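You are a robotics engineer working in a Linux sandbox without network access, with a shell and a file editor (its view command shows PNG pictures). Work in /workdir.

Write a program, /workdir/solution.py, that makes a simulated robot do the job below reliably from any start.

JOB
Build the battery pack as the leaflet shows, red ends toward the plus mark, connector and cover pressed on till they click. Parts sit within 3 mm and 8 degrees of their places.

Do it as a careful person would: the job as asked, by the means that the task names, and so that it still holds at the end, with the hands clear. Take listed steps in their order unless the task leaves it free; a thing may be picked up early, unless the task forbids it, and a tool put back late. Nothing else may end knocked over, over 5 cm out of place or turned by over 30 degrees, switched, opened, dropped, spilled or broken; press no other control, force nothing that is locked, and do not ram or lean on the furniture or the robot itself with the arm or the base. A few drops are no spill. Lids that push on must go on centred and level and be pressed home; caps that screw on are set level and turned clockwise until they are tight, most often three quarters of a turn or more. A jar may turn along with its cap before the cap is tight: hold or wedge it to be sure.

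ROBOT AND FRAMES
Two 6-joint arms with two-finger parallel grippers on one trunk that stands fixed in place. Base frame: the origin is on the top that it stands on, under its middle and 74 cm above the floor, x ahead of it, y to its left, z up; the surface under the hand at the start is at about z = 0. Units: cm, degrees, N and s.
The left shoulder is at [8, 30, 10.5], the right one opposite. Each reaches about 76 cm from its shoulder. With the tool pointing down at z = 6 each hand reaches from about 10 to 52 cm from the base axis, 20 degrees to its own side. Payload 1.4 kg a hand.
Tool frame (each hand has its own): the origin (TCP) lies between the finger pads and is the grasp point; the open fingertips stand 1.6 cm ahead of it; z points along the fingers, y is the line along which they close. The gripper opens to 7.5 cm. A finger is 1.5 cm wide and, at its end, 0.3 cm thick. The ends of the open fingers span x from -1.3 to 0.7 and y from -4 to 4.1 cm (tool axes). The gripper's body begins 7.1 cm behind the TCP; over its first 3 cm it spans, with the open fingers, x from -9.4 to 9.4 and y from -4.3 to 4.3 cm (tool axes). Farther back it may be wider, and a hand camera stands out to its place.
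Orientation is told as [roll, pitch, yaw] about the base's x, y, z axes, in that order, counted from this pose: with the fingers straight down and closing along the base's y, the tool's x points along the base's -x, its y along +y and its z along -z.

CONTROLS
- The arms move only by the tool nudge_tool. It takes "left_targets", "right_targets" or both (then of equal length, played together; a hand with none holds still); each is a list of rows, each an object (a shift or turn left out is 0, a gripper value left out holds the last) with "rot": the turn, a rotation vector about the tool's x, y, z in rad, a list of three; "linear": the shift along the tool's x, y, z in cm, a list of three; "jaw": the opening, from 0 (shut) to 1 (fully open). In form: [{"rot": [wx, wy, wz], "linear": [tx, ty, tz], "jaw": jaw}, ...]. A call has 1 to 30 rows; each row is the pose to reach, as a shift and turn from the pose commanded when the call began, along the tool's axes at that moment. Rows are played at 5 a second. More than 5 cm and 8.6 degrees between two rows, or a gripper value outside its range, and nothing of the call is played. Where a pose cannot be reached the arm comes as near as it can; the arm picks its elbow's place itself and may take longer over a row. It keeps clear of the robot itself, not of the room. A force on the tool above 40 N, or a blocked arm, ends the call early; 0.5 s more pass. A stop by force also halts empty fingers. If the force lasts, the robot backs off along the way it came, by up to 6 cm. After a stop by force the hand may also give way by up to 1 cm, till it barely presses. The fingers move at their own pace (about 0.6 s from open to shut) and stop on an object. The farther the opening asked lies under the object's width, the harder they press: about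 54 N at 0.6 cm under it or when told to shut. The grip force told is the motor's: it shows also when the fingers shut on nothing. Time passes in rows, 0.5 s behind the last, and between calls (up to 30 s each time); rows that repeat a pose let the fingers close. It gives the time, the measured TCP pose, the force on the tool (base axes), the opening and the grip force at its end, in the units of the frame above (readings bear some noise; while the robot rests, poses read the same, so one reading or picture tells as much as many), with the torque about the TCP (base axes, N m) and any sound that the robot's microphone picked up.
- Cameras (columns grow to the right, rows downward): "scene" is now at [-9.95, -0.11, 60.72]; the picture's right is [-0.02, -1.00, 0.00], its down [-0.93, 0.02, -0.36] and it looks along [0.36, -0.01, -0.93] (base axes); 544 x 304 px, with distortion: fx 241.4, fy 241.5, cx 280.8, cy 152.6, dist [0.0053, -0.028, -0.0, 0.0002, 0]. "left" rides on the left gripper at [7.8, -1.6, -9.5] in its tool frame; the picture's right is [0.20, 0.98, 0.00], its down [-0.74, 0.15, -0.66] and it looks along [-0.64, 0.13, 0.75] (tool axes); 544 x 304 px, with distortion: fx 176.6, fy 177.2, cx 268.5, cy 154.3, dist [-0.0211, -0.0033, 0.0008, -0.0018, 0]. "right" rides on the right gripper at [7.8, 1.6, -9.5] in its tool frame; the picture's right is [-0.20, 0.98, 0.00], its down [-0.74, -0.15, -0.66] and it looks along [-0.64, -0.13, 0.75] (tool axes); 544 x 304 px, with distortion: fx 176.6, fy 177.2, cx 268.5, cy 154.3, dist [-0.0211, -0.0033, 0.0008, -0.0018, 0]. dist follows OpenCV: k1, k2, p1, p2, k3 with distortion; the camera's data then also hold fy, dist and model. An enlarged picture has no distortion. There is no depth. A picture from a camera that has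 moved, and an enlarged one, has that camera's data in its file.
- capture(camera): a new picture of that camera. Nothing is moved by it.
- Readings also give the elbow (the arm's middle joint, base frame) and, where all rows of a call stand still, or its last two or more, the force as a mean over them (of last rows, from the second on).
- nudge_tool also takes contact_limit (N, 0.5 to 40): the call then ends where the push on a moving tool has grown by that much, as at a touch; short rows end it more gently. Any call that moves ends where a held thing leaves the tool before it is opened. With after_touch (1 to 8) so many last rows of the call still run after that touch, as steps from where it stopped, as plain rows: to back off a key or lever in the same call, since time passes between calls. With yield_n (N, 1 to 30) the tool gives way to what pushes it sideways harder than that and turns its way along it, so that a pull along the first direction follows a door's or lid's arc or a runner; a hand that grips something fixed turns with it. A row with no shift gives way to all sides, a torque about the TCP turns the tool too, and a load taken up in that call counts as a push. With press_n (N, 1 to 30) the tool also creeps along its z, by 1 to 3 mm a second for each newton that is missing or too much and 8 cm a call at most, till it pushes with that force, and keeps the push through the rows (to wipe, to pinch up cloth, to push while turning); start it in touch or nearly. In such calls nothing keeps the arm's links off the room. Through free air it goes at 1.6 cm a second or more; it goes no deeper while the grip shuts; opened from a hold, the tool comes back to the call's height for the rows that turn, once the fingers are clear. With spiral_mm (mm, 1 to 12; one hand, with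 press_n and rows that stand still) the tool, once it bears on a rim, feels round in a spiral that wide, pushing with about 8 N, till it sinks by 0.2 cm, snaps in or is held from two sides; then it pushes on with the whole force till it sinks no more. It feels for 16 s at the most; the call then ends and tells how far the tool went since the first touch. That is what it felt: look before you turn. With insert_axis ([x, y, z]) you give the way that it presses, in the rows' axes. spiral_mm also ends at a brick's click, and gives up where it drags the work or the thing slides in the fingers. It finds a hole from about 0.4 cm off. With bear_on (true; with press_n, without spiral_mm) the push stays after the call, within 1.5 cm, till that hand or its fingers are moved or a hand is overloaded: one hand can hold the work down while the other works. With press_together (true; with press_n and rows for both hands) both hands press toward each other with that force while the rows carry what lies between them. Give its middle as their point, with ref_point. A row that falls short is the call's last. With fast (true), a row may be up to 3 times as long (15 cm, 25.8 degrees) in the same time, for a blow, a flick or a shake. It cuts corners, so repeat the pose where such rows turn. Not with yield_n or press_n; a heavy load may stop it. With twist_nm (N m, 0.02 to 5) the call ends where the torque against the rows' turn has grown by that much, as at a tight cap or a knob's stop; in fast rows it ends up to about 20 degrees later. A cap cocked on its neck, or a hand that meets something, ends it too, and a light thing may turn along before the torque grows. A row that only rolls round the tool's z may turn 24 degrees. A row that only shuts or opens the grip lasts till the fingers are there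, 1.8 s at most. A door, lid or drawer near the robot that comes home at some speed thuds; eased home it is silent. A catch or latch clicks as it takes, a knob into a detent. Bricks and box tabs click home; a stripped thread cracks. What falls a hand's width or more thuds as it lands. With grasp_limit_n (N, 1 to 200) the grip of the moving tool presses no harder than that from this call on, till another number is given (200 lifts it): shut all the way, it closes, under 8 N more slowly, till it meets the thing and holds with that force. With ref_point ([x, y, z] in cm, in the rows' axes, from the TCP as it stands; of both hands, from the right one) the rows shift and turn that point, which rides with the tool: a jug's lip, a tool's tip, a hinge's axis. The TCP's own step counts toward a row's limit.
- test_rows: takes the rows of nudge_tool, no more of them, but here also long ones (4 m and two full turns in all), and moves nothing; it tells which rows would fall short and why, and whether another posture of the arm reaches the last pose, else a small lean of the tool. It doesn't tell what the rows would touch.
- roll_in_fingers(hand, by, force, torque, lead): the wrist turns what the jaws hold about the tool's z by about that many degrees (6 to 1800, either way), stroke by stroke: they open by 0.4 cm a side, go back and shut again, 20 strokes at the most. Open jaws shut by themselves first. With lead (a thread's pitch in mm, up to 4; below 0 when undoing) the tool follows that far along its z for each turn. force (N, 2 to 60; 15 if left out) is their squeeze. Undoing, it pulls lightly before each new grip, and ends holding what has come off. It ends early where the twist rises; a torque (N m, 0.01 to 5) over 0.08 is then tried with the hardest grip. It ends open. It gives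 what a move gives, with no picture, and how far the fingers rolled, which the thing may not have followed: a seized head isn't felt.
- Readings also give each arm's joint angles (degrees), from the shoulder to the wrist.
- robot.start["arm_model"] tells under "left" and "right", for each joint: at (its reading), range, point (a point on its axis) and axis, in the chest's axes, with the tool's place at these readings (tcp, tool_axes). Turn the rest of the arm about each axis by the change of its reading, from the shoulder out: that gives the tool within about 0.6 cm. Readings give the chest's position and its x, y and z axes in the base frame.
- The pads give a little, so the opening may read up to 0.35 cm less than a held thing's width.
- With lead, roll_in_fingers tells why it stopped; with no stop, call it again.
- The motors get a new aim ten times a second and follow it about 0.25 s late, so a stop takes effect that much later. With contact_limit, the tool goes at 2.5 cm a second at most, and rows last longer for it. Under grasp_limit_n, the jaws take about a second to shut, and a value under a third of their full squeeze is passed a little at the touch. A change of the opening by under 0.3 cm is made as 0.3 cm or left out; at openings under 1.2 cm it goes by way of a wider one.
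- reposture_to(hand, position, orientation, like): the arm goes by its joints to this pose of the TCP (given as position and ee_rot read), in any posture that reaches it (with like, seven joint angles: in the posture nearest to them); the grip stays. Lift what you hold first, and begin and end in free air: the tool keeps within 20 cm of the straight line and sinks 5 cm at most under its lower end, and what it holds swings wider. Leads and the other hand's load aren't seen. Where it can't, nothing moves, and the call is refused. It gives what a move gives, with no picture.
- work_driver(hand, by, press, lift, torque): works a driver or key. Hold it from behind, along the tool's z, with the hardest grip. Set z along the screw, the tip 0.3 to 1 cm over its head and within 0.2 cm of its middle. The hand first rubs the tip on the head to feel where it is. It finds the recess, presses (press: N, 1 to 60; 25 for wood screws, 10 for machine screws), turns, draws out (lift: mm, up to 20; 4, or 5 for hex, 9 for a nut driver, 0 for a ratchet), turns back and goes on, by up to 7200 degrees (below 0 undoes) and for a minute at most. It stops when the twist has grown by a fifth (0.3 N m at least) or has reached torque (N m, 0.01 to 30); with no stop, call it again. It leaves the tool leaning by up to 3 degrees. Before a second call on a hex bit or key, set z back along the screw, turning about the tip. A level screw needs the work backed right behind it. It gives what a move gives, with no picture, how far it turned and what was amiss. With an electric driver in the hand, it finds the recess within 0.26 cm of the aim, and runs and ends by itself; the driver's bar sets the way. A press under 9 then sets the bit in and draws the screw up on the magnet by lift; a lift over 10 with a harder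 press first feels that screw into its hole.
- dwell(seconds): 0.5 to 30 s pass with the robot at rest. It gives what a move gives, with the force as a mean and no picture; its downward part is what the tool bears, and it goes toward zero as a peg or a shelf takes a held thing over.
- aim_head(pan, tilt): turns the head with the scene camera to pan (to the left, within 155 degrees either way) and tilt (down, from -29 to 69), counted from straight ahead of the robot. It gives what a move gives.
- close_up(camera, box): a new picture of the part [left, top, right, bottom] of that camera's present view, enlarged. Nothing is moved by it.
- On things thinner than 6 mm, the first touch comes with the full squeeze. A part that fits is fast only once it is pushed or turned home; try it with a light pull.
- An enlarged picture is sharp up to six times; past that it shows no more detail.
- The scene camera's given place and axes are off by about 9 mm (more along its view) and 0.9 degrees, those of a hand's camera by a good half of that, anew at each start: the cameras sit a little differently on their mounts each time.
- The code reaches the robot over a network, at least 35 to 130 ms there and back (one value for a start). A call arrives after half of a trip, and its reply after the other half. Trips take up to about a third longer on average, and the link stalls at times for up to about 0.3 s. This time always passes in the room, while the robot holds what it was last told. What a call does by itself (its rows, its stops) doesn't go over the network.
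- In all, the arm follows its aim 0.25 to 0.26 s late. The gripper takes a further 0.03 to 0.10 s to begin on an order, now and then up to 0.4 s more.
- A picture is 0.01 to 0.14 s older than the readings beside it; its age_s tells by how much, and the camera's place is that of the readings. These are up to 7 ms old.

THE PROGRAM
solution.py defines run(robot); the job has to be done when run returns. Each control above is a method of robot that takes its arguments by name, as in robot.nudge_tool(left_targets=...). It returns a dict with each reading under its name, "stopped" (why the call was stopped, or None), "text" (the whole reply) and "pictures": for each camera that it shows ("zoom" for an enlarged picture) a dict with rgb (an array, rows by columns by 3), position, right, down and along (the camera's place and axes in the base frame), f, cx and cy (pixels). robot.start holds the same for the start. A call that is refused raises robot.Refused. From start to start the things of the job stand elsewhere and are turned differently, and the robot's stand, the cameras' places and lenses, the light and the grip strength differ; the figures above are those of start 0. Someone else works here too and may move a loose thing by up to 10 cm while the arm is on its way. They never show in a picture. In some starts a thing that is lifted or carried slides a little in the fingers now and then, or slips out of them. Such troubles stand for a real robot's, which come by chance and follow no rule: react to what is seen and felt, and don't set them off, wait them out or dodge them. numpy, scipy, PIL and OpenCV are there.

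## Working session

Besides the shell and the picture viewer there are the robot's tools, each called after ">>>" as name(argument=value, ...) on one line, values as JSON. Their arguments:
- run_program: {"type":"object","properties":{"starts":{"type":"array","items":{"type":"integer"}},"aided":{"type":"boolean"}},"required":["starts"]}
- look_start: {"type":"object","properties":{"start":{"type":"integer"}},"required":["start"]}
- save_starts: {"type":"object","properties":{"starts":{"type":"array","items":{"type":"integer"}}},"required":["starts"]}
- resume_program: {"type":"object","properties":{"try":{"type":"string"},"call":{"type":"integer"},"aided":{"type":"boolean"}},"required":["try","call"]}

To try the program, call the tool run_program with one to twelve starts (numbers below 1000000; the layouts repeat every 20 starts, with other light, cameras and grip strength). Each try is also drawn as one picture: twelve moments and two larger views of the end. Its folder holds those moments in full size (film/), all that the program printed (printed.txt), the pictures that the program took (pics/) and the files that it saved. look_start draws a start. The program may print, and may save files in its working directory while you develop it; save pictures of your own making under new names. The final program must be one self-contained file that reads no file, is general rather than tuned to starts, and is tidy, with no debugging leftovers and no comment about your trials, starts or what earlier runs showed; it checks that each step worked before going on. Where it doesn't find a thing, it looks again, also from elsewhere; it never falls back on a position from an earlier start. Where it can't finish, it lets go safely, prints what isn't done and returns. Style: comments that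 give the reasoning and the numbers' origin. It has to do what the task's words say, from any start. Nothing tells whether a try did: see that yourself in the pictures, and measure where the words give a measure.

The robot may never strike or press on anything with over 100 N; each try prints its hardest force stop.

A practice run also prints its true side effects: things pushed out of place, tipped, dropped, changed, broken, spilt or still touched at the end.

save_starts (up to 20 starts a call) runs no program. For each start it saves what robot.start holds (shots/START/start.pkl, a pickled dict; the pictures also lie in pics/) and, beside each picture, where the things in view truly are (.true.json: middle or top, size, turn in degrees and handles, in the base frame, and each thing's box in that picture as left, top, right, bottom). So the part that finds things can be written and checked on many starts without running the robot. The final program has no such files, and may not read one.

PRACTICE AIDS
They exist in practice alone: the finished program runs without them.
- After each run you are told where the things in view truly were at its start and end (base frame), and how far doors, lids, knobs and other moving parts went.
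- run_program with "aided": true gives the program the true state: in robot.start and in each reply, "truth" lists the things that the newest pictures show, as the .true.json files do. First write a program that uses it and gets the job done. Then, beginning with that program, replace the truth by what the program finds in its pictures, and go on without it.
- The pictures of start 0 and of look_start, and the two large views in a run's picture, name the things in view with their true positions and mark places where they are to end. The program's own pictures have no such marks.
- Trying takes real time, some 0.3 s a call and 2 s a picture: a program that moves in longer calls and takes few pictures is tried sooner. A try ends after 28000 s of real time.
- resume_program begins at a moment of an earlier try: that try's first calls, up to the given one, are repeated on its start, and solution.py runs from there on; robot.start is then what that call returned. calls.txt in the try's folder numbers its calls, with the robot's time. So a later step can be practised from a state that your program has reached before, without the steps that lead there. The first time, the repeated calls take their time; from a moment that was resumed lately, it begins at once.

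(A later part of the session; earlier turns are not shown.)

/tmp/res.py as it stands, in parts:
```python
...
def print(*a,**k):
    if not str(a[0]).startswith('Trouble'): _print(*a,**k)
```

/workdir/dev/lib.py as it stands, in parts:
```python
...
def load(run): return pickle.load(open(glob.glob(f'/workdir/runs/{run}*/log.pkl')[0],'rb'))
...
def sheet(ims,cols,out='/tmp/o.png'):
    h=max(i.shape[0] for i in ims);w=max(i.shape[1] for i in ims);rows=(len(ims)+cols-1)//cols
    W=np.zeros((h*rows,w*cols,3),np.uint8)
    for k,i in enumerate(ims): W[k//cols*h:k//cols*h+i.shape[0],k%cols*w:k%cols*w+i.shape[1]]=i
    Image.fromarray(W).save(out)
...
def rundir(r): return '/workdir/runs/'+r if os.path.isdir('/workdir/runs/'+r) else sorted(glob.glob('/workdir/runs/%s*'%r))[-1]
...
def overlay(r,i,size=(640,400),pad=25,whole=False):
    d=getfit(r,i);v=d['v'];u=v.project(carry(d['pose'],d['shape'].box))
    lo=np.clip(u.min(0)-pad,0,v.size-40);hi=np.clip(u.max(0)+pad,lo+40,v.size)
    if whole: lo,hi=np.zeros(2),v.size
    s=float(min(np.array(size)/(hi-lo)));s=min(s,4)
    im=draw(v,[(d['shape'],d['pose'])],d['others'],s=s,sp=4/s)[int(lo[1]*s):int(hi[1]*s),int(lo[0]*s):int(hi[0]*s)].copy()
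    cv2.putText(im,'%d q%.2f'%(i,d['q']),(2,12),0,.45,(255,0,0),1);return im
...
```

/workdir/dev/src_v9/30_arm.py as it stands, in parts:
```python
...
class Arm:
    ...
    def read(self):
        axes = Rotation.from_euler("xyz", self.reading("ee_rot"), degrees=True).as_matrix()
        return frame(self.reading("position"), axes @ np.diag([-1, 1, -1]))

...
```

>>> run_program(starts=[7060,7101,7102,7103,7104,7105,7106,7107,7108,7109,7110,7111], aided=true)

```text
start 7060: the program ran to its end; ended at 991 s after 628 calls; force stops 0; side effects: none; picture: runs/063_start7060/film.png
truly, at the start (base frame, cm): battery cell middle [15.9, 22.5, 1.5], turned 90.0 degrees; battery cell middle [15.9, 17.9, 1.5], turned 90.0 degrees; battery cell middle [15.9, 13.3, 1.5], turned 90.0 degrees; battery cell middle [15.9, 8.7, 1.5], turned 90.0 degrees; battery cell middle [15.9, 4.1, 1.5], turned 90.0 degrees; battery cell middle [15.4, -2.8, 1.4], turned 92.0 degrees; blue contact plate middle [15.9, -16.9, 1.4], turned -90.0 degrees; white contact plate middle [15.9, -6.5, 1.4], turned -90.0 degrees; white contact plate middle [15.9, -22.1, 1.4], turned -90.0 degrees; red contact plate middle [15.9, -11.7, 1.4], turned -90.0 degrees; protection board middle [0.6, -16.3, 0.9], turned 78.0 degrees; battery connector middle [36.0, -4.7, 0.8], turned -18.0 degrees; battery cover middle [38.2, 11.1, 0.6], turned -87.0 degrees; lid hinge middle [28.9, 36.0, 1.4], turned 0.0 degrees; lid hinge middle [28.9, 41.0, 1.4], turned 0.0 degrees; flat battery middle [37.4, 46.0, 1.3], turned -90.0 degrees
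truly, at the end (base frame, cm): battery connector middle [28.3, -12.3, 2.0], turned -90.0 degrees; battery cover middle [28.3, 0.0, 2.8], turned -90.0 degrees; processor middle [21.4, 51.8, 1.0], turned 0.0 degrees; radio card middle [21.4, 45.0, 1.0], turned -90.0 degrees; speaker middle [28.9, 52.5, 1.4], turned -90.0 degrees; memory stick middle [14.6, 39.8, 1.0], turned -90.0 degrees; speaker middle [28.9, 47.3, 1.4], turned -90.0 degrees; port board middle [21.4, 38.5, 1.3], turned -90.0 degrees; lid hinge middle [29.0, 41.0, 0.7], turned 4.0 degrees; coin cell middle [21.4, 33.0, 1.0], turned -90.0 degrees; lid hinge middle [28.9, 35.9, 1.4], turned 0.0 degrees; flat battery middle [37.4, 46.0, 1.3], turned -90.0 degrees; leaflet middle [54.3, 74.0, 13.3], turned -90.0 degrees
Trouble: the fingers didn't close on the white plate.
Trouble: the fingers didn't close on the white plate.
The pack is built.

start 7101: the program ran to its end; ended at 723 s after 483 calls; force stops 0; side effects: none; picture: runs/063_start7101/film.png
truly, at the start (base frame, cm): battery cell middle [25.9, 22.5, 1.5], turned 90.0 degrees; battery cell middle [25.9, 17.9, 1.5], turned 90.0 degrees; battery cell middle [25.9, 13.3, 1.5], turned 90.0 degrees; battery cell middle [25.9, 8.7, 1.5], turned 90.0 degrees; battery cell middle [25.9, 4.1, 1.5], turned 90.0 degrees; battery cell middle [25.9, -0.5, 1.5], turned 90.0 degrees; blue contact plate middle [25.9, -16.9, 1.4], turned -90.0 degrees; white contact plate middle [25.9, -6.5, 1.4], turned -90.0 degrees; white contact plate middle [25.9, -22.1, 1.4], turned -90.0 degrees; red contact plate middle [25.9, -11.7, 1.4], turned -90.0 degrees; protection board middle [43.1, -19.0, 0.9], turned -109.0 degrees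; battery connector middle [43.5, 13.5, 0.8], turned -179.0 degrees; battery cover middle [50.0, 9.8, 0.6], turned -92.0 degrees; lid hinge middle [38.9, 36.0, 1.4], turned 0.0 degrees; coin cell middle [31.4, 33.0, 1.0], turned -90.0 degrees; lid hinge middle [38.9, 41.0, 1.4], turned 0.0 degrees
truly, at the end (base frame, cm): battery connector middle [38.3, -12.3, 2.0], turned 89.0 degrees; battery cover middle [38.3, 0.0, 2.8], turned -90.0 degrees; memory stick middle [24.6, 50.0, 1.0], turned -90.0 degrees; processor middle [31.4, 51.8, 1.0], turned 0.0 degrees; memory stick middle [24.6, 39.8, 1.0], turned -90.0 degrees; radio card middle [31.4, 45.0, 1.0], turned -90.0 degrees; port board middle [31.4, 38.5, 1.3], turned -90.0 degrees; speaker middle [38.9, 52.5, 1.4], turned -90.0 degrees; speaker middle [38.9, 47.3, 1.4], turned -90.0 degrees; coin cell middle [31.4, 33.0, 1.0], turned -90.0 degrees; lid hinge middle [38.9, 41.0, 1.4], turned 0.0 degrees; lid hinge middle [38.9, 36.0, 1.4], turned 0.0 degrees; flat battery middle [47.4, 46.0, 1.3], turned -90.0 degrees
The pack is built.

start 7102: the program ran to its end; ended at 759 s after 492 calls; force stops 0; side effects: none; picture: runs/063_start7102/film.png
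truly, at the start (base frame, cm): battery cell middle [25.9, 27.5, 1.5], turned 90.0 degrees; battery cell middle [25.9, 22.9, 1.5], turned 90.0 degrees; battery cell middle [25.9, 18.3, 1.5], turned 90.0 degrees; battery cell middle [25.9, 13.7, 1.5], turned 90.0 degrees; battery cell middle [25.9, 9.1, 1.5], turned 90.0 degrees; battery cell middle [26.2, 2.2, 1.4], turned 90.0 degrees; white contact plate middle [25.9, -17.1, 1.4], turned -90.0 degrees; protection board middle [37.7, -15.1, 0.9], turned 0.0 degrees; battery connector middle [51.6, -5.5, 0.8], turned -139.0 degrees; battery cover middle [48.5, 14.1, 0.6], turned -82.0 degrees; lid hinge middle [38.9, 41.0, 1.4], turned 0.0 degrees; coin cell middle [31.4, 38.0, 1.0], turned -90.0 degrees; port board middle [31.4, 43.5, 1.3], turned -90.0 degrees; lid hinge middle [38.9, 46.0, 1.4], turned 0.0 degrees; radio card middle [31.4, 50.0, 1.0], turned -90.0 degrees; speaker middle [38.9, 52.3, 1.4], turned -90.0 degrees
truly, at the end (base frame, cm): battery connector middle [38.3, -7.3, 2.0], turned -90.0 degrees; battery cover middle [38.3, 5.0, 2.8], turned -90.0 degrees; memory stick middle [24.6, 55.0, 1.0], turned -90.0 degrees; memory stick middle [24.6, 44.8, 1.0], turned -90.0 degrees; radio card middle [31.4, 50.0, 1.0], turned -90.0 degrees; processor middle [31.4, 56.8, 1.0], turned 0.0 degrees; port board middle [31.4, 43.5, 1.3], turned -90.0 degrees; coin cell middle [31.4, 38.0, 1.0], turned -90.0 degrees; speaker middle [38.9, 52.3, 1.4], turned -90.0 degrees; lid hinge middle [38.9, 46.0, 1.4], turned 0.0 degrees; speaker middle [38.9, 57.5, 1.4], turned -90.0 degrees; lid hinge middle [38.9, 41.0, 1.4], turned 0.0 degrees; flat battery middle [47.4, 51.0, 1.3], turned -90.0 degrees
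The pack is built.

start 7103: the program ran to its end; ended at 710 s after 505 calls; force stops 0; side effects: none; picture: runs/063_start7103/film.png
truly, at the start (base frame, cm): battery cell middle [25.9, 22.5, 1.5], turned 90.0 degrees; battery cell middle [25.9, 17.9, 1.5], turned 90.0 degrees; battery cell middle [25.9, 13.3, 1.5], turned 90.0 degrees; battery cell middle [25.9, 8.7, 1.5], turned 90.0 degrees; battery cell middle [25.9, 4.1, 1.5], turned 90.0 degrees; battery cell middle [25.9, -0.5, 1.5], turned 90.0 degrees; blue contact plate middle [25.9, -16.9, 1.4], turned -90.0 degrees; white contact plate middle [25.9, -6.5, 1.4], turned -90.0 degrees; white contact plate middle [25.9, -22.1, 1.4], turned -90.0 degrees; red contact plate middle [25.9, -11.7, 1.4], turned -90.0 degrees; protection board middle [36.6, -27.7, 0.9], turned -44.0 degrees; battery connector middle [35.3, -18.3, 0.8], turned 131.0 degrees; battery cover middle [47.6, 3.3, 0.6], turned -91.0 degrees; lid hinge middle [38.9, 36.0, 1.4], turned 0.0 degrees; coin cell middle [31.4, 33.0, 1.0], turned -90.0 degrees; lid hinge middle [38.9, 41.0, 1.4], turned 0.0 degrees
truly, at the end (base frame, cm): battery connector middle [38.3, -12.3, 2.0], turned 90.0 degrees; battery cover middle [38.3, 0.0, 2.8], turned -90.0 degrees; memory stick middle [24.6, 50.0, 1.0], turned -90.0 degrees; memory stick middle [24.6, 39.8, 1.0], turned -90.0 degrees; processor middle [31.4, 51.8, 1.0], turned 0.0 degrees; radio card middle [31.4, 45.0, 1.0], turned -90.0 degrees; port board middle [31.4, 38.5, 1.3], turned -90.0 degrees; speaker middle [38.9, 52.5, 1.4], turned -90.0 degrees; speaker middle [38.9, 47.3, 1.4], turned -90.0 degrees; coin cell middle [31.4, 33.0, 1.0],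 turned -90.0 degrees; lid hinge middle [38.9, 41.0, 1.4], turned 0.0 degrees; lid hinge middle [38.9, 36.0, 1.4], turned 0.0 degrees; flat battery middle [47.4, 46.0, 1.3], turned -90.0 degrees
The pack is built.

start 7104: the program ran to its end; ended at 691 s after 473 calls; force stops 0; side effects: none; picture: runs/063_start7104/film.png
truly, at the start (base frame, cm): battery cell middle [25.9, 22.5, 1.5], turned 90.0 degrees; battery cell middle [25.9, 17.9, 1.5], turned 90.0 degrees; battery cell middle [25.9, 13.3, 1.5], turned 90.0 degrees; battery cell middle [25.9, 8.7, 1.5], turned 90.0 degrees; battery cell middle [25.9, 4.1, 1.5], turned 90.0 degrees; battery cell middle [26.0, -2.7, 1.4], turned 91.0 degrees; blue contact plate middle [25.9, -16.9, 1.4], turned -90.0 degrees; white contact plate middle [25.9, -6.5, 1.4], turned -90.0 degrees; white contact plate middle [25.9, -22.1, 1.4], turned -90.0 degrees; red contact plate middle [25.9, -11.7, 1.4], turned -90.0 degrees; protection board middle [30.1, -30.4, 0.9], turned -137.0 degrees; battery connector middle [43.8, -20.3, 0.8], turned 152.0 degrees; battery cover middle [47.7, 15.3, 0.6], turned -85.0 degrees; lid hinge middle [38.9, 36.0, 1.4], turned 0.0 degrees; coin cell middle [31.4, 33.0, 1.0], turned -90.0 degrees; lid hinge middle [38.9, 41.0, 1.4], turned 0.0 degrees
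truly, at the end (base frame, cm): battery cell middle [36.8, 7.2, 2.1], turned 0.0 degrees; battery connector middle [38.3, -12.3, 2.0], turned 89.0 degrees; battery cover middle [38.3, 0.0, 2.8], turned -90.0 degrees; memory stick middle [24.6, 50.0, 1.0], turned -90.0 degrees; memory stick middle [24.6, 39.8, 1.0], turned -90.0 degrees; processor middle [31.4, 51.8, 1.0], turned 0.0 degrees; radio card middle [31.4, 45.0, 1.0], turned -90.0 degrees; port board middle [31.4, 38.5, 1.3], turned -90.0 degrees; speaker middle [38.9, 52.5, 1.4], turned -90.0 degrees; speaker middle [38.9, 47.3, 1.4], turned -90.0 degrees; coin cell middle [31.4, 33.0, 1.0], turned -90.0 degrees; lid hinge middle [38.9, 41.0, 1.4], turned 0.0 degrees; lid hinge middle [38.9, 36.0, 1.4], turned 0.0 degrees; flat battery middle [47.4, 46.0, 1.3], turned -90.0 degrees
The pack is built.

start 7105: the program ran to its end; ended at 649 s after 461 calls; force stops 0; side effects: none; picture: runs/063_start7105/film.png
truly, at the start (base frame, cm): battery cell middle [25.9, 27.5, 1.5], turned 90.0 degrees; battery cell middle [25.9, 22.9, 1.5], turned 90.0 degrees; battery cell middle [25.9, 18.3, 1.5], turned 90.0 degrees; battery cell middle [25.9, 13.7, 1.5], turned 90.0 degrees; battery cell middle [25.9, 9.1, 1.5], turned 90.0 degrees; battery cell middle [25.5, 4.5, 1.5], turned 90.0 degrees; blue contact plate middle [25.9, -11.9, 1.4], turned -90.0 degrees; white contact plate middle [25.9, -1.5, 1.4], turned -90.0 degrees; white contact plate middle [25.9, -17.1, 1.4], turned -90.0 degrees; red contact plate middle [25.9, -6.7, 1.4], turned -90.0 degrees; protection board middle [42.7, -18.4, 0.9], turned 102.0 degrees; battery connector middle [35.9, -18.4, 0.8],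 turned -87.0 degrees; battery cover middle [47.6, 18.2, 0.6], turned -85.0 degrees; lid hinge middle [38.9, 41.0, 1.4], turned 0.0 degrees; coin cell middle [31.4, 38.0, 1.0], turned -90.0 degrees; port board middle [31.4, 43.5, 1.3], turned -90.0 degrees
truly, at the end (base frame, cm): battery connector middle [38.3, -7.3, 2.0], turned -90.0 degrees; battery cover middle [38.3, 5.0, 2.8], turned -90.0 degrees; memory stick middle [24.6, 55.0, 1.0], turned -90.0 degrees; memory stick middle [24.6, 44.8, 1.0], turned -90.0 degrees; radio card middle [31.4, 50.0, 1.0], turned -90.0 degrees; processor middle [31.4, 56.8, 1.0], turned 0.0 degrees; port board middle [31.4, 43.5, 1.3], turned -90.0 degrees; coin cell middle [31.4, 38.0, 1.0], turned -90.0 degrees; speaker middle [38.9, 52.3, 1.4], turned -90.0 degrees; lid hinge middle [38.9, 46.0, 1.4], turned 0.0 degrees; speaker middle [38.9, 57.5, 1.4], turned -90.0 degrees; lid hinge middle [38.9, 41.0, 1.4], turned 0.0 degrees; flat battery middle [47.4, 51.0, 1.3], turned -90.0 degrees
The pack is built.

start 7106: the program ran to its end; ended at 676 s after 464 calls; force stops 0; side effects: none; picture: runs/063_start7106/film.png
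truly, at the start (base frame, cm): battery cell middle [25.9, 27.5, 1.5], turned 90.0 degrees; battery cell middle [25.9, 22.9, 1.5], turned 90.0 degrees; battery cell middle [25.9, 18.3, 1.5], turned 90.0 degrees; battery cell middle [25.9, 13.7, 1.5], turned 90.0 degrees; battery cell middle [25.9, 9.1, 1.5], turned 90.0 degrees; battery cell middle [25.9, 4.5, 1.5], turned 90.0 degrees; blue contact plate middle [25.9, -11.9, 1.4], turned -90.0 degrees; white contact plate middle [25.9, -1.5, 1.4], turned -90.0 degrees; white contact plate middle [25.9, -17.1, 1.4], turned -90.0 degrees; red contact plate middle [25.9, -6.7, 1.4], turned -90.0 degrees; protection board middle [42.8, -21.6, 0.9], turned -32.0 degrees; battery connector middle [32.9, -23.0, 0.8], turned -138.0 degrees; battery cover middle [47.7, 19.5, 0.6], turned -81.0 degrees; lid hinge middle [38.9, 41.0, 1.4], turned 0.0 degrees; coin cell middle [31.4, 38.0, 1.0], turned -90.0 degrees; port board middle [31.4, 43.5, 1.3], turned -90.0 degrees
truly, at the end (base frame, cm): battery cell middle [38.9, 5.0, 2.1], turned 0.0 degrees; battery connector middle [38.3, -7.3, 2.0], turned -90.0 degrees; battery cover middle [38.3, 5.0, 2.8], turned -90.0 degrees; memory stick middle [24.6, 55.0, 1.0], turned -90.0 degrees; memory stick middle [24.6, 44.8, 1.0], turned -90.0 degrees; radio card middle [31.4, 50.0, 1.0], turned -90.0 degrees; processor middle [31.4, 56.8, 1.0], turned 0.0 degrees; port board middle [31.4, 43.5, 1.3], turned -90.0 degrees; coin cell middle [31.4, 38.0, 1.0], turned -90.0 degrees; speaker middle [38.9, 52.3, 1.4], turned -90.0 degrees; speaker middle [38.9, 57.5, 1.4], turned -90.0 degrees; lid hinge middle [38.9, 46.0, 1.4], turned 0.0 degrees; lid hinge middle [38.9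, 41.0, 1.4], turned 0.0 degrees; flat battery middle [47.4, 51.0, 1.3], turned -90.0 degrees
The pack is built.

start 7107: the program ran to its end; ended at 704 s after 494 calls; force stops 0; side effects: none; picture: runs/063_start7107/film.png
truly, at the start (base frame, cm): battery cell middle [25.9, 12.5, 1.5], turned 90.0 degrees; battery cell middle [25.9, 7.9, 1.5], turned 90.0 degrees; battery cell middle [25.9, 3.3, 1.5], turned 90.0 degrees; battery cell middle [25.9, -1.3, 1.5], turned 90.0 degrees; battery cell middle [25.9, -5.9, 1.5], turned 90.0 degrees; battery cell middle [25.9, -10.5, 1.5], turned 90.0 degrees; blue contact plate middle [25.9, -26.9, 1.4], turned -90.0 degrees; white contact plate middle [25.9, -16.5, 1.4], turned -90.0 degrees; white contact plate middle [25.9, -32.1, 1.4], turned -90.0 degrees; red contact plate middle [25.9, -21.7, 1.4], turned -90.0 degrees; protection board middle [40.0, -38.7, 0.9], turned 41.0 degrees; battery connector middle [17.6, -11.9, 0.8], turned -51.0 degrees; battery cover middle [46.9, 5.7, 0.6], turned -80.0 degrees; lid hinge middle [38.9, 31.0, 1.4], turned 0.0 degrees; lid hinge middle [38.9, 26.0, 1.4], turned 0.0 degrees; speaker middle [38.9, 37.3, 1.4], turned -90.0 degrees
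truly, at the end (base frame, cm): battery connector middle [38.3, -22.3, 2.0], turned 90.0 degrees; battery cover middle [38.3, -10.0, 2.8], turned -90.0 degrees; memory stick middle [24.6, 40.0, 1.0], turned -90.0 degrees; processor middle [31.4, 41.8, 1.0], turned 0.0 degrees; radio card middle [31.4, 35.0, 1.0], turned -90.0 degrees; memory stick middle [24.6, 29.8, 1.0], turned -90.0 degrees; speaker middle [38.9, 42.5, 1.4], turned -90.0 degrees; speaker middle [38.9, 37.3, 1.4], turned -90.0 degrees; port board middle [31.4, 28.5, 1.3], turned -90.0 degrees; lid hinge middle [38.9, 31.0, 1.4], turned 0.0 degrees; coin cell middle [31.4, 23.0, 1.0], turned -90.0 degrees; lid hinge middle [38.9, 26.0, 1.4], turned 0.0 degrees; flat battery middle [47.4, 36.0, 1.3], turned -90.0 degrees
The pack is built.

start 7108: the program ran to its end; ended at 674 s after 482 calls; force stops 0; side effects: none; picture: runs/063_start7108/film.png
truly, at the start (base frame, cm): battery cell middle [25.9, 12.5, 1.5], turned 90.0 degrees; battery cell middle [25.9, 7.9, 1.5], turned 90.0 degrees; battery cell middle [25.9, 3.3, 1.5], turned 90.0 degrees; battery cell middle [25.9, -1.3, 1.5], turned 90.0 degrees; battery cell middle [25.9, -5.9, 1.5], turned 90.0 degrees; battery cell middle [25.9, -10.5, 1.5], turned 90.0 degrees; blue contact plate middle [25.9, -26.9, 1.4], turned -90.0 degrees; white contact plate middle [25.9, -16.5, 1.4], turned -90.0 degrees; white contact plate middle [25.9, -32.1, 1.4], turned -90.0 degrees; red contact plate middle [25.9, -21.7, 1.4], turned -90.0 degrees; protection board middle [31.6, -39.7, 0.9], turned 166.0 degrees; battery connector middle [51.6, -22.3, 0.8], turned -7.0 degrees; battery cover middle [48.0, -5.2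, 0.6], turned 82.0 degrees; lid hinge middle [38.9, 31.0, 1.4], turned 0.0 degrees; lid hinge middle [38.9, 26.0, 1.4], turned 0.0 degrees; speaker middle [38.9, 37.3, 1.4], turned -90.0 degrees
truly, at the end (base frame, cm): battery connector middle [38.3, -22.3, 2.0], turned 91.0 degrees; battery cover middle [38.3, -10.0, 2.8], turned -91.0 degrees; memory stick middle [24.6, 40.0, 1.0], turned -90.0 degrees; processor middle [31.4, 41.8, 1.0], turned 0.0 degrees; radio card middle [31.4, 35.0, 1.0], turned -90.0 degrees; memory stick middle [24.6, 29.8, 1.0], turned -90.0 degrees; speaker middle [38.9, 42.5, 1.4], turned -90.0 degrees; speaker middle [38.9, 37.3, 1.4], turned -90.0 degrees; port board middle [31.4, 28.5, 1.3], turned -90.0 degrees; lid hinge middle [38.9, 31.0, 1.4], turned 0.0 degrees; coin cell middle [31.4, 23.0, 1.0], turned -90.0 degrees; lid hinge middle [38.9, 26.0, 1.4], turned 0.0 degrees; flat battery middle [47.4, 36.0, 1.3], turned -90.0 degrees
The pack is built.

start 7109: the program ran to its end; ended at 961 s after 688 calls; force stops 0; side effects: none; picture: runs/063_start7109/film.png
truly, at the start (base frame, cm): battery cell middle [25.9, 22.5, 1.5], turned 90.0 degrees; battery cell middle [25.9, 17.9, 1.5], turned 90.0 degrees; battery cell middle [25.9, 13.3, 1.5], turned 90.0 degrees; battery cell middle [25.9, 8.7, 1.5], turned 90.0 degrees; battery cell middle [25.9, 4.1, 1.5], turned 90.0 degrees; battery cell middle [26.1, -2.3, 1.4], turned 95.0 degrees; blue contact plate middle [25.9, -16.9, 1.4], turned -90.0 degrees; white contact plate middle [25.9, -6.5, 1.4], turned -90.0 degrees; white contact plate middle [25.9, -22.1, 1.4], turned -90.0 degrees; red contact plate middle [25.9, -11.7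, 1.4], turned -90.0 degrees; protection board middle [31.4, -34.9, 0.9], turned -164.0 degrees; battery connector middle [22.3, -29.6, 0.8], turned 121.0 degrees; battery cover middle [48.5, 12.8, 0.6], turned -85.0 degrees; lid hinge middle [38.9, 36.0, 1.4], turned 0.0 degrees; coin cell middle [31.4, 33.0, 1.0], turned -90.0 degrees; lid hinge middle [38.9, 41.0, 1.4], turned 0.0 degrees
truly, at the end (base frame, cm): battery connector middle [38.3, -12.3, 2.0], turned 90.0 degrees; battery cover middle [38.3, 0.0, 2.8], turned -90.0 degrees; memory stick middle [24.6, 50.0, 1.0], turned -90.0 degrees; memory stick middle [24.6, 39.8, 1.0], turned -90.0 degrees; processor middle [31.4, 51.8, 1.0], turned 0.0 degrees; radio card middle [31.4, 45.0, 1.0], turned -90.0 degrees; port board middle [31.4, 38.5, 1.3], turned -90.0 degrees; speaker middle [38.9, 52.5, 1.4], turned -90.0 degrees; speaker middle [38.9, 47.3, 1.4], turned -90.0 degrees; coin cell middle [31.4, 33.0, 1.0], turned -90.0 degrees; lid hinge middle [38.9, 41.0, 1.4], turned 0.0 degrees; lid hinge middle [38.9, 36.0, 1.4], turned 0.0 degrees; flat battery middle [47.4, 46.0, 1.3], turned -90.0 degrees
Trouble: the cover doesn't go into its seat.
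The pack is built.

start 7110: the program ran to its end; ended at 667 s after 465 calls; force stops 0; side effects: none; picture: runs/063_start7110/film.png
truly, at the start (base frame, cm): battery cell middle [20.9, 17.5, 1.5], turned 90.0 degrees; battery cell middle [20.9, 12.9, 1.5], turned 90.0 degrees; battery cell middle [21.3, 8.3, 1.5], turned 90.0 degrees; battery cell middle [20.9, 3.7, 1.5], turned 90.0 degrees; battery cell middle [20.9, -0.9, 1.5], turned 90.0 degrees; battery cell middle [20.9, -5.5, 1.5], turned 90.0 degrees; blue contact plate middle [20.9, -21.9, 1.4], turned -90.0 degrees; white contact plate middle [20.9, -11.5, 1.4], turned -90.0 degrees; white contact plate middle [20.9, -27.1, 1.4], turned -90.0 degrees; red contact plate middle [20.9, -16.7, 1.4], turned -90.0 degrees; protection board middle [34.1, -25.4, 0.9], turned 1.0 degrees; battery connector middle [26.9, -33.5, 0.8], turned -146.0 degrees; battery cover middle [42.2, 6.8, 0.6], turned -86.0 degrees; lid hinge middle [33.9, 31.0, 1.4], turned 0.0 degrees; lid hinge middle [33.9, 36.0, 1.4], turned 0.0 degrees; flat battery middle [42.4, 41.0, 1.3], turned -90.0 degrees
truly, at the end (base frame, cm): battery connector middle [33.3, -17.3, 2.0], turned -90.0 degrees; battery cover middle [33.3, -5.0, 2.8], turned -90.0 degrees; memory stick middle [19.6, 45.0, 1.0], turned -90.0 degrees; processor middle [26.4, 46.8, 1.0], turned 0.0 degrees; radio card middle [26.4, 40.0, 1.0], turned -90.0 degrees; memory stick middle [19.6, 34.8, 1.0], turned -90.0 degrees; speaker middle [33.9, 47.5, 1.4], turned -90.0 degrees; speaker middle [33.9, 42.3, 1.4], turned -90.0 degrees; port board middle [26.4, 33.5, 1.3], turned -90.0 degrees; lid hinge middle [33.9, 36.0,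 1.4], turned 0.0 degrees; coin cell middle [26.4, 28.0, 1.0], turned -90.0 degrees; lid hinge middle [33.9, 31.0, 1.4], turned 0.0 degrees; flat battery middle [42.4, 41.0, 1.3], turned -90.0 degrees
The pack is built.

start 7111: the program ran to its end; ended at 687 s after 489 calls; force stops 0; side effects: none; picture: runs/063_start7111/film.png
truly, at the start (base frame, cm): battery cell middle [20.9, 22.5, 1.5], turned 90.0 degrees; battery cell middle [20.9, 17.9, 1.5], turned 90.0 degrees; battery cell middle [20.9, 13.3, 1.5], turned 90.0 degrees; battery cell middle [20.9, 8.7, 1.5], turned 90.0 degrees; battery cell middle [20.9, 4.1, 1.5], turned 90.0 degrees; battery cell middle [20.9, -0.5, 1.5], turned 90.0 degrees; blue contact plate middle [20.9, -16.9, 1.4], turned -90.0 degrees; white contact plate middle [20.9, -6.5, 1.4], turned -90.0 degrees; white contact plate middle [20.9, -22.1, 1.4], turned -90.0 degrees; red contact plate middle [20.9, -11.7, 1.4], turned -90.0 degrees; protection board middle [36.1, -25.2, 0.9], turned -128.0 degrees; battery connector middle [27.6, -33.5, 0.8], turned -140.0 degrees; battery cover middle [42.9, 9.9, 0.6], turned -93.0 degrees; lid hinge middle [33.9, 36.0, 1.4], turned 0.0 degrees; lid hinge middle [33.9, 41.0, 1.4], turned 0.0 degrees; coin cell middle [26.4, 33.0, 1.0], turned -90.0 degrees
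truly, at the end (base frame, cm): battery connector middle [33.3, -12.3, 2.0], turned -90.0 degrees; battery cover middle [33.3, 0.0, 2.8], turned -90.0 degrees; memory stick middle [19.6, 50.0, 1.0], turned -90.0 degrees; processor middle [26.4, 51.8, 1.0], turned 0.0 degrees; radio card middle [26.4, 45.0, 1.0], turned -90.0 degrees; memory stick middle [19.6, 39.8, 1.0], turned -90.0 degrees; port board middle [26.4, 38.5, 1.3], turned -90.0 degrees; speaker middle [33.9, 52.5, 1.4], turned -90.0 degrees; speaker middle [33.9, 47.3, 1.4], turned -90.0 degrees; lid hinge middle [33.9, 41.0, 1.4], turned 0.0 degrees; coin cell middle [26.4, 33.0, 1.0], turned -90.0 degrees; lid hinge middle [33.9, 36.0, 1.4], turned 0.0 degrees; flat battery middle [42.4, 46.0, 1.3], turned -90.0 degrees
The pack is built.
```

```bash
cd /workdir && grep -n -E "identify white|survey|TROUBLE|plan .*white|sighted|last white" runs/063_start7060/notes.txt | cut -c1-330 | head -60
```

```text
7:[15]    identify white plate [(0.12, 9.6, -2.3), (0.17, -13.8, 24.4), (0.09, 9.2, -7.2), (0.23, -15.5, 25.2), (0.17, 1.8, 37.3), (0.55, -12.2, -6.5), (0.06, -8.6, 19.1), (0.27, -1.2, 40.6), (0.17, 0.2, 36.4)]
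9:[15] survey base [-26.67   0.6    0.  ] 3 2 [('cover', 10.1, 11.2), ('cell', -12.3, 13.2), ('cell', -12.4, 8.6), ('cell', -12.4, 22.4), ('cell', -12.3, 17.8), ('cell', -12.8, -2.8), ('cell', -12.3, 4.2), ('board', -27.6, -16.3), ('connector', 7.7, -4.8), ('blue plate', -12.3, -16.9), ('white plate', -12.2, -6.5), ('white plate
41:[60]    sighted [0.79, 0.79] [-0.    0.17  0.    0.25 -0.06 -0.08]
61:[88]    sighted [0.94, 0.94] [  -0.25   -0.14   -0.     -0.13   -0.03 -179.87]
78:[115] plan right white plate [-12.23  -6.45   1.4 ] grasp [-0.3   0.    1.78] [ 0.  0. -1.] seat [-0.36  3.55  2.1 ]
80:[118]    identify white plate [(0.55, -12.4, -6.5)]
81:[118]    sighted [0.66, 0.67] [-0.14 -0.1  -0.   -0.01  0.12 -0.27]
82:[121]    last white plate q0.64 n94 [-0.01  0.06 -0.    0.02 -0.09  0.54]
98:[140] plan left white plate [-1.2  40.57  1.4 ] grasp [0.3  0.   1.78] [ 0.  0. -1.] seat [-0.36 -3.55  2.1 ]
100:[144]    identify white plate [(0.26, -1.4, 34.2), (0.15, -2.7, 34.6), (0.34, 0.6, 35.9), (0.22, -1.1, 40.6), (0.1, 0.0, 34.6)]
101:[144]    sighted [0.58, 0.58] [  1.84  -4.65  -0.5    0.09   0.1  118.61]
102:[144] plan left white plate [ 0.64 35.92  0.9 ] grasp [0.3  0.   1.78] [ 0.  0. -1.] seat [-0.36 -3.55  2.1 ]
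104:[146]    identify white plate [(0.07, -0.6, 35.5), (0.07, -1.7, 37.4), (0.07, -1.5, 34.9), (0.06, -1.5, 34.9), (0.15, 0.4, 35.9), (0.12, -0.4, 36.1)]
105:[146]    sighted [0.42, 0.42] [-0.24 -0.04  0.5   0.03 -0.12  0.25]
106:[149]    last white plate q0.32 n94 [ 0.11 -0.14  0.    0.   -0.02 -0.66]
110:[155] TROUBLE the fingers didn't close on the white plate
148:[183]    identify white plate [(0.18, -13.8, 24.4), (0.09, 8.6, -8.0), (0.12, 8.9, -2.3), (0.24, -0.7, 41.6), (0.12, -13.7, 27.8), (0.06, 9.8, -7.7), (0.02, -11.9, 24.5), (0.13, -5.7, 34.2), (0.2, -0.9, 35.7)]
150:[183] survey base [-26.67   0.6    0.  ] 3 2 [('cover', 10.1, 11.2), ('cell', -12.3, 13.2), ('cell', -12.4, 8.6), ('cell', -12.4, 22.4), ('cell', -12.3, 17.8), ('cell', -12.8, -2.9), ('cell', -12.3, 4.2), ('connector', 7.7, -4.7), ('white plate', -0.7, 41.6), ('red plate', -12.3, -11.7)]
151:[183] plan left white plate [-0.67 41.62  1.4 ] grasp [-0.3   0.    1.78] [ 0.  0. -1.] seat [-0.36 -3.55  2.1 ]
153:[185]    identify white plate [(0.24, 0.7, 40.6), (0.19, 0.7, 40.6)]
154:[185]    sighted [0.41, 0.41] [  1.37  -1.03   0.     0.01   0.03 114.56]
155:[185] plan left white plate [ 0.7  40.59  1.4 ] grasp [-0.3   0.    1.78] [ 0.  0. -1.] seat [-0.36 -3.55  2.1 ]
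157:[187]    identify white plate [(0.07, -1.6, 39.9), (0.04, -1.0, 41.0), (0.04, -1.5, 40.4), (0.05, -1.5, 41.1), (0.14, -1.1, 40.9), (0.05, -1.9, 39.6)]
158:[187]    sighted [0.41, 0.43] [-0.48  0.28 -0.    0.01  0.01  0.44]
159:[191]    last white plate q0.32 n97 [-0.11 -0.19  0.   -0.   -0.03  0.94]
163:[196] TROUBLE the fingers didn't close on the white plate
234:[236]    identify white plate [(0.13, 9.1, -2.3), (0.06, 8.8, -7.9), (0.22, -13.9, 25.7), (0.13, 1.2, 38.2), (0.18, 1.3, 40.8), (0.15, -15.1, 25.5), (0.2, -0.2, 41.3), (0.04, -15.0, 27.1), (0.04, -11.0, 24.7)]
236:[236] survey base [-26.67   0.6    0.  ] 3 2 [('cover', 10.1, 11.2), ('cell', -12.3, 13.2), ('cell', -12.4, 8.6), ('cell', -12.4, 22.4), ('cell', -12.3, 17.8), ('cell', -12.8, -2.9), ('cell', -12.3, 4.2), ('connector', 7.7, -4.8), ('red plate', -12.3, -11.7)]
238:[243]    identify white plate [(0.73, -11.5, -25.3)]
239:[243] plan right white plate [-11.46 -25.31   0.9 ] grasp [-1.    0.    1.99] [ 0.42  0.   -0.91] seat [-0.36 -3.55  2.1 ]
241:[247]    identify white plate []
242:[247]    sighted [0.39] [-2.59  0.18 -0.   -0.01  0.   -1.01]
243:[247] plan right white plate [-14.05 -25.13   0.9 ] grasp [-1.25  0.    1.98] [ 0.56  0.   -0.83] seat [-0.36 -3.55  2.1 ]
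245:[249]    identify white plate []
246:[249]    sighted [0.32] [-0.08  0.   -0.   -0.01  0.01 -0.48]
247:[254]    identify white plate [(0.64, -12.7, -22.2), (0.27, -6.8, -16.6), (0.06, -6.5, -16.1), (0.04, -3.8, -14.7), (0.03, -7.3, -16.9), (0.23, -13.6, -22.2)]
248:[254] plan right white plate [-12.74 -22.21   1.4 ] grasp [-1.    0.    1.99] [ 0.42  0.   -0.91] seat [-0.36 -3.55  2.1 ]
250:[256]    identify white plate [(0.68, -12.7, -22.3), (0.07, -12.7, -22.4)]
251:[256]    sighted [0.7, 0.7] [ 0.05 -0.06  0.   -0.02  0.07  0.13]
252:[260]    last white plate q0.73 n94 [ 0.07  0.05 -0.    0.01 -0.03  0.09]
287:[326]    sighted [0.92, 0.93] [-0.17 -0.08 -0.   -0.01  0.16  0.11]
307:[355]    sighted [0.72, 0.72] [-0.12  0.19  0.    0.01  0.72  0.59]
327:[390]    sighted [0.63, 0.63] [-0.16  0.06  0.    0.01  0.8   0.84]
347:[421]    sighted [0.62, 0.62] [-0.11  0.1   0.    0.01 -0.39  0.83]
368:[452]    sighted [0.72, 0.72] [-0.02  0.18  0.   -0.   -0.85 -0.04]
388:[476]    sighted [0.61, 0.61] [-0.56  0.25  0.    0.    0.14  0.47]
408:[508]    sighted [0.74, 0.75] [-0.59  0.38 -0.   -0.    0.42 -0.6 ]
429:[536]    sighted [0.0] [-0.02 -0.07 -0.    0.   -0.   -0.03]
434:[543]    sighted [0.89, 0.89] [ 0.02 -0.16 -0.   -0.27  0.24 -0.73]
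463:[590]    sighted [1.0, 1.0] [-0.01  0.16 -0.02  0.31  0.01 -0.  ]
```

```bash
cd /workdir && grep -n -A200 "plan .* cover" runs/063_start7109/notes.txt | grep -v "fit[0-9]" | cut -c1-170 | head -120
```

```text
309:[490] plan left cover [10.17 12.96  0.69] grasp [-1.52  0.    1.37] [ 0.14 -0.   -0.99] seat [0.  0.  2.7]
310-[490] pick left cover t=656
311-[494]    identify cover []
312-[494]    sighted [0.43] [-1.56  0.86 -0.26 -0.17 -0.01 -0.47]
313-[497]    last cover q0.34 n217 [ 0.03  0.   -0.06 -0.47 -0.04  0.14]
314-[500]    gap 0 -> 5.81 54.2
315-[501]    load q0.12 [-0.    0.03 -0.   -0.   -0.    0.13] 
316-[502] place left cover t=668
318-[504]    load q0.13 [-0.04  0.    0.    0.   -0.    0.  ] 
319-[504]    miss [0.13 0.21 0.92]
321-[507]    load q0.14 [ 0.08 -0.   -0.   -0.   -0.    0.01] 
322-[507]    miss [0.07 0.05 0.23]
323-[517] left [ 0.09 -0.04  0.97 -0.73 -1.41  0.17] 0 0
325-[519]    load q0.13 [ 0.03 -0.   -0.   -0.   -0.    0.  ] 
326-[519]    miss [0.08 0.11 0.21]
327-[528] left [ 0.03  0.04  0.91 -0.63 -0.92  0.01] 0 0
329-[530]    load q0.17 [-0.04 -0.   -0.   -0.   -0.01  0.02] 
330-[530]    miss [0.17 0.05 0.18]
331-[535] left [ 0.08  0.12  0.94 -0.58 -0.75  0.04] -0.14 0
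333-[537]    load q0.13 [-0.08  0.    0.    0.    0.    0.  ] 
334-[537]    miss [0.05 0.43 0.22]
335-[542] left [ 0.13 -0.05  0.92 -0.05 -0.77  0.1 ] 0.14 0
337-[544]    load q0.13 [ 0.    0.   -0.   -0.   -0.01 -0.02] 
338-[544]    miss [0.08 0.08 0.18]
339-[554] left [ 0.27  0.05  0.94 -0.64 -0.8   0.17] 0 0.16
341-[556]    load q0.12 [-0.1   0.    0.    0.   -0.   -0.03] 
342-[556]    miss [0.32 0.25 0.13]
343-[562] left [ 0.03  0.15  0.89  0.21 -0.78  0.68] 0 -0.16
345-[564]    load q0.13 [ 0.11  0.   -0.   -0.   -0.    0.  ] 
346-[564]    miss [0.19 0.37 0.2 ]
347-[571] left [ 0.07  0.19  0.94 -0.77 -0.6   0.16] -0.28 0
349-[573]    load q0.15 [ 0.07 -0.   -0.   -0.   -0.01  0.02] 
350-[573]    miss [0.1 0.5 0.2]
352-[576]    load q0.12 [-0.09  0.   -0.   -0.   -0.01 -0.02] 
353-[576]    miss [0.21 0.13 0.03]
354-[584] left [ 0.17 -0.28  0.88 -0.34 -0.85  0.11] 0.28 0
356-[586]    load q0.14 [ 0.1  -0.   -0.   -0.   -0.    0.01] 
357-[586]    miss [0.17 0.55 0.14]
359-[590]    load q0.11 [ 0.09  0.    0.    0.    0.   -0.  ] 
360-[590]    miss [0.12 0.15 0.14]
361-[596] left [ 0.18 -0.04  0.97 -0.9  -0.7   0.05] -0.14 0.16
363-[598]    load q0.19 [ 0.05  0.   -0.    0.   -0.01 -0.06] 
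364-[598]    miss [0.39 0.22 0.34]
365-[604] left [ 0.1  -0.14  0.91 -0.28 -1.02  0.18] 0.14 -0.16
367-[606]    load q0.13 [ 0.01 -0.    0.    0.    0.   -0.  ] 
368-[606]    miss [0.13 0.22 0.17]
369-[616] left [ 0.05  0.09  0.91 -0.3  -1.18  0.5 ] -0.14 -0.16
371-[618]    load q0.14 [-0.08  0.    0.   -0.   -0.    0.  ] 
372-[618]    miss [0.31 0.37 0.16]
373-[623] left [ 0.21 -0.12  0.9  -0.29 -0.65  0.11] 0.14 0.16
374-[624] TROUBLE the cover doesn't go into its seat
375-[625] set_down left t=786
376-[631]    gap 7.2 -> 7.22 0.1
377-[646]    identify cover [(0.83, -23.9, -13.0)]
378-[646] survey base [-37.42  -1.52   0.  ] 3 2 [('cover', -23.9, -13.0)]
379:[646] plan left cover [-23.86 -13.01   0.63] grasp [-6.3   0.    1.35] [ 0.  0. -1.] seat [0.  0.  2.7]
380-[646] pick left cover t=803
381-[650]    identify cover [(0.66, -23.9, -13.0), (0.07, -31.9, -25.9), (0.06, -26.6, -31.5), (0.04, -17.7, -28.7)]
382-[650]    sighted [1.0, 1.0] [-0.02  0.05  0.53 -1.64 -0.   -0.58]
383-[654]    last cover q1.00 n144 [ 0.08  0.02 -0.01  0.01  0.01  0.25]
384-[656]    gap 0 -> 5.81 54.8
385-[657]    load q0.98 [-0.04  0.   -0.   -0.01 -0.    0.51] 
386-[658] place left cover t=814
388-[660]    load q0.93 [-0.    0.   -0.   -0.   -0.    0.01] 
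389-[660]    miss [0.08 0.1  1.14]
391-[664]    load q0.75 [ 0.  0. -0. -0. -0.  0.] 
392-[664]    miss [0.1  0.05 0.07]
393-[668] left [-0.09 -0.07  0.18  0.02 -0.45  0.01] 0 0
394-[669]    gap 6.69 -> 6.73 0.1
397-[673] seated cover [ 0.03  0.09  0.28  0.2   0.01 -0.03] 1.0
399-[677]    press [-0.08  0.14  0.34  0.18  0.3   0.09] [2.6, -1.7, 0.6]
400-[678]    press [-0.08  0.04  0.18  0.18  0.2   0.09] [1.9, -2.8, 2.9]
401-[679]    press [-0.03  0.13  0.11  0.09 -0.01  0.19] [-0.6, 1.3, 4.3]
402-[680]    press [-0.06  0.04  0.07  0.09 -0.11  0.09] [-1.0, 0.3, 7.2]
403-[681]    press [-0.06  0.07  0.05 -0.21 -0.52  0.1 ] [-0.1, -1.5, 10.0]
404-[682]    press [-0.05  0.08  0.02 -0.21 -0.82  0.09] [-0.2, 0.0, 11.5]
405-[683]    ! nudge_tool heard: snap
406-[683]    press [-0.09  0.1  -0.13 -0.1  -0.83  0.19] [1.5, -2.9, 14.4]
407-[688] end t=836
```

```bash
cd /workdir && cat > /tmp/c1.py <<'E'
exec(open('/workdir/dev/lib.py').read())
r='063_start7109'
F=pickle.load(open(rundir(r)+'/fits.pkl','rb'))
ids=[i for i,d in enumerate(F) if d['shape']=='cover' and 490<=d['n']<=504]
print([(i,F[i]['n'],round(F[i]['q'],2)) for i in ids])
sheet([overlay(r,i,(800,450),whole=True) for i in ids[:4]],2)
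c=pickle.load(open(rundir(r)+'/calls.pkl','rb'))
for n in range(485,502):
    for t in c[n][2].get('truth') or []:
        if 'cover' in t['name']: print(n,t['centre'],t.get('turn'),t.get('yaw'))
E
python3 /tmp/c1.py
```

```text
[(354, 494, np.float64(0.43)), (355, 497, np.float64(0.34)), (356, 501, np.float64(0.12)), (357, 501, np.float64(0.13)), (360, 504, np.float64(0.17)), (361, 504, np.float64(0.13))]
485 [47.7, 5.2, 0.6] None -85.0
486 [47.7, 5.2, 0.6] None -85.0
487 [47.7, 5.2, 0.6] None -85.0
488 [47.7, 5.2, 0.6] None -85.0
489 [47.7, 5.2, 0.6] None -85.0
490 [47.7, 5.2, 0.6] None -85.0
491 [47.7, 5.2, 0.6] None -85.0
492 [47.7, 5.2, 0.6] None -85.0
493 [47.7, 5.2, 0.6] None -85.0
494 [47.7, 5.2, 0.6] None -85.0
495 [47.7, 5.2, 0.6] None -85.0
496 [47.7, 5.2, 0.6] None -85.0
497 [47.7, 5.2, 0.6] None -85.0
498 [47.7, 5.2, 0.6] None -85.0
499 [47.7, 5.2, 0.6] None -85.0
500 [47.7, 5.2, 0.6] None -85.0
501 [47.6, 5.3, 4.9] None -85.0
```

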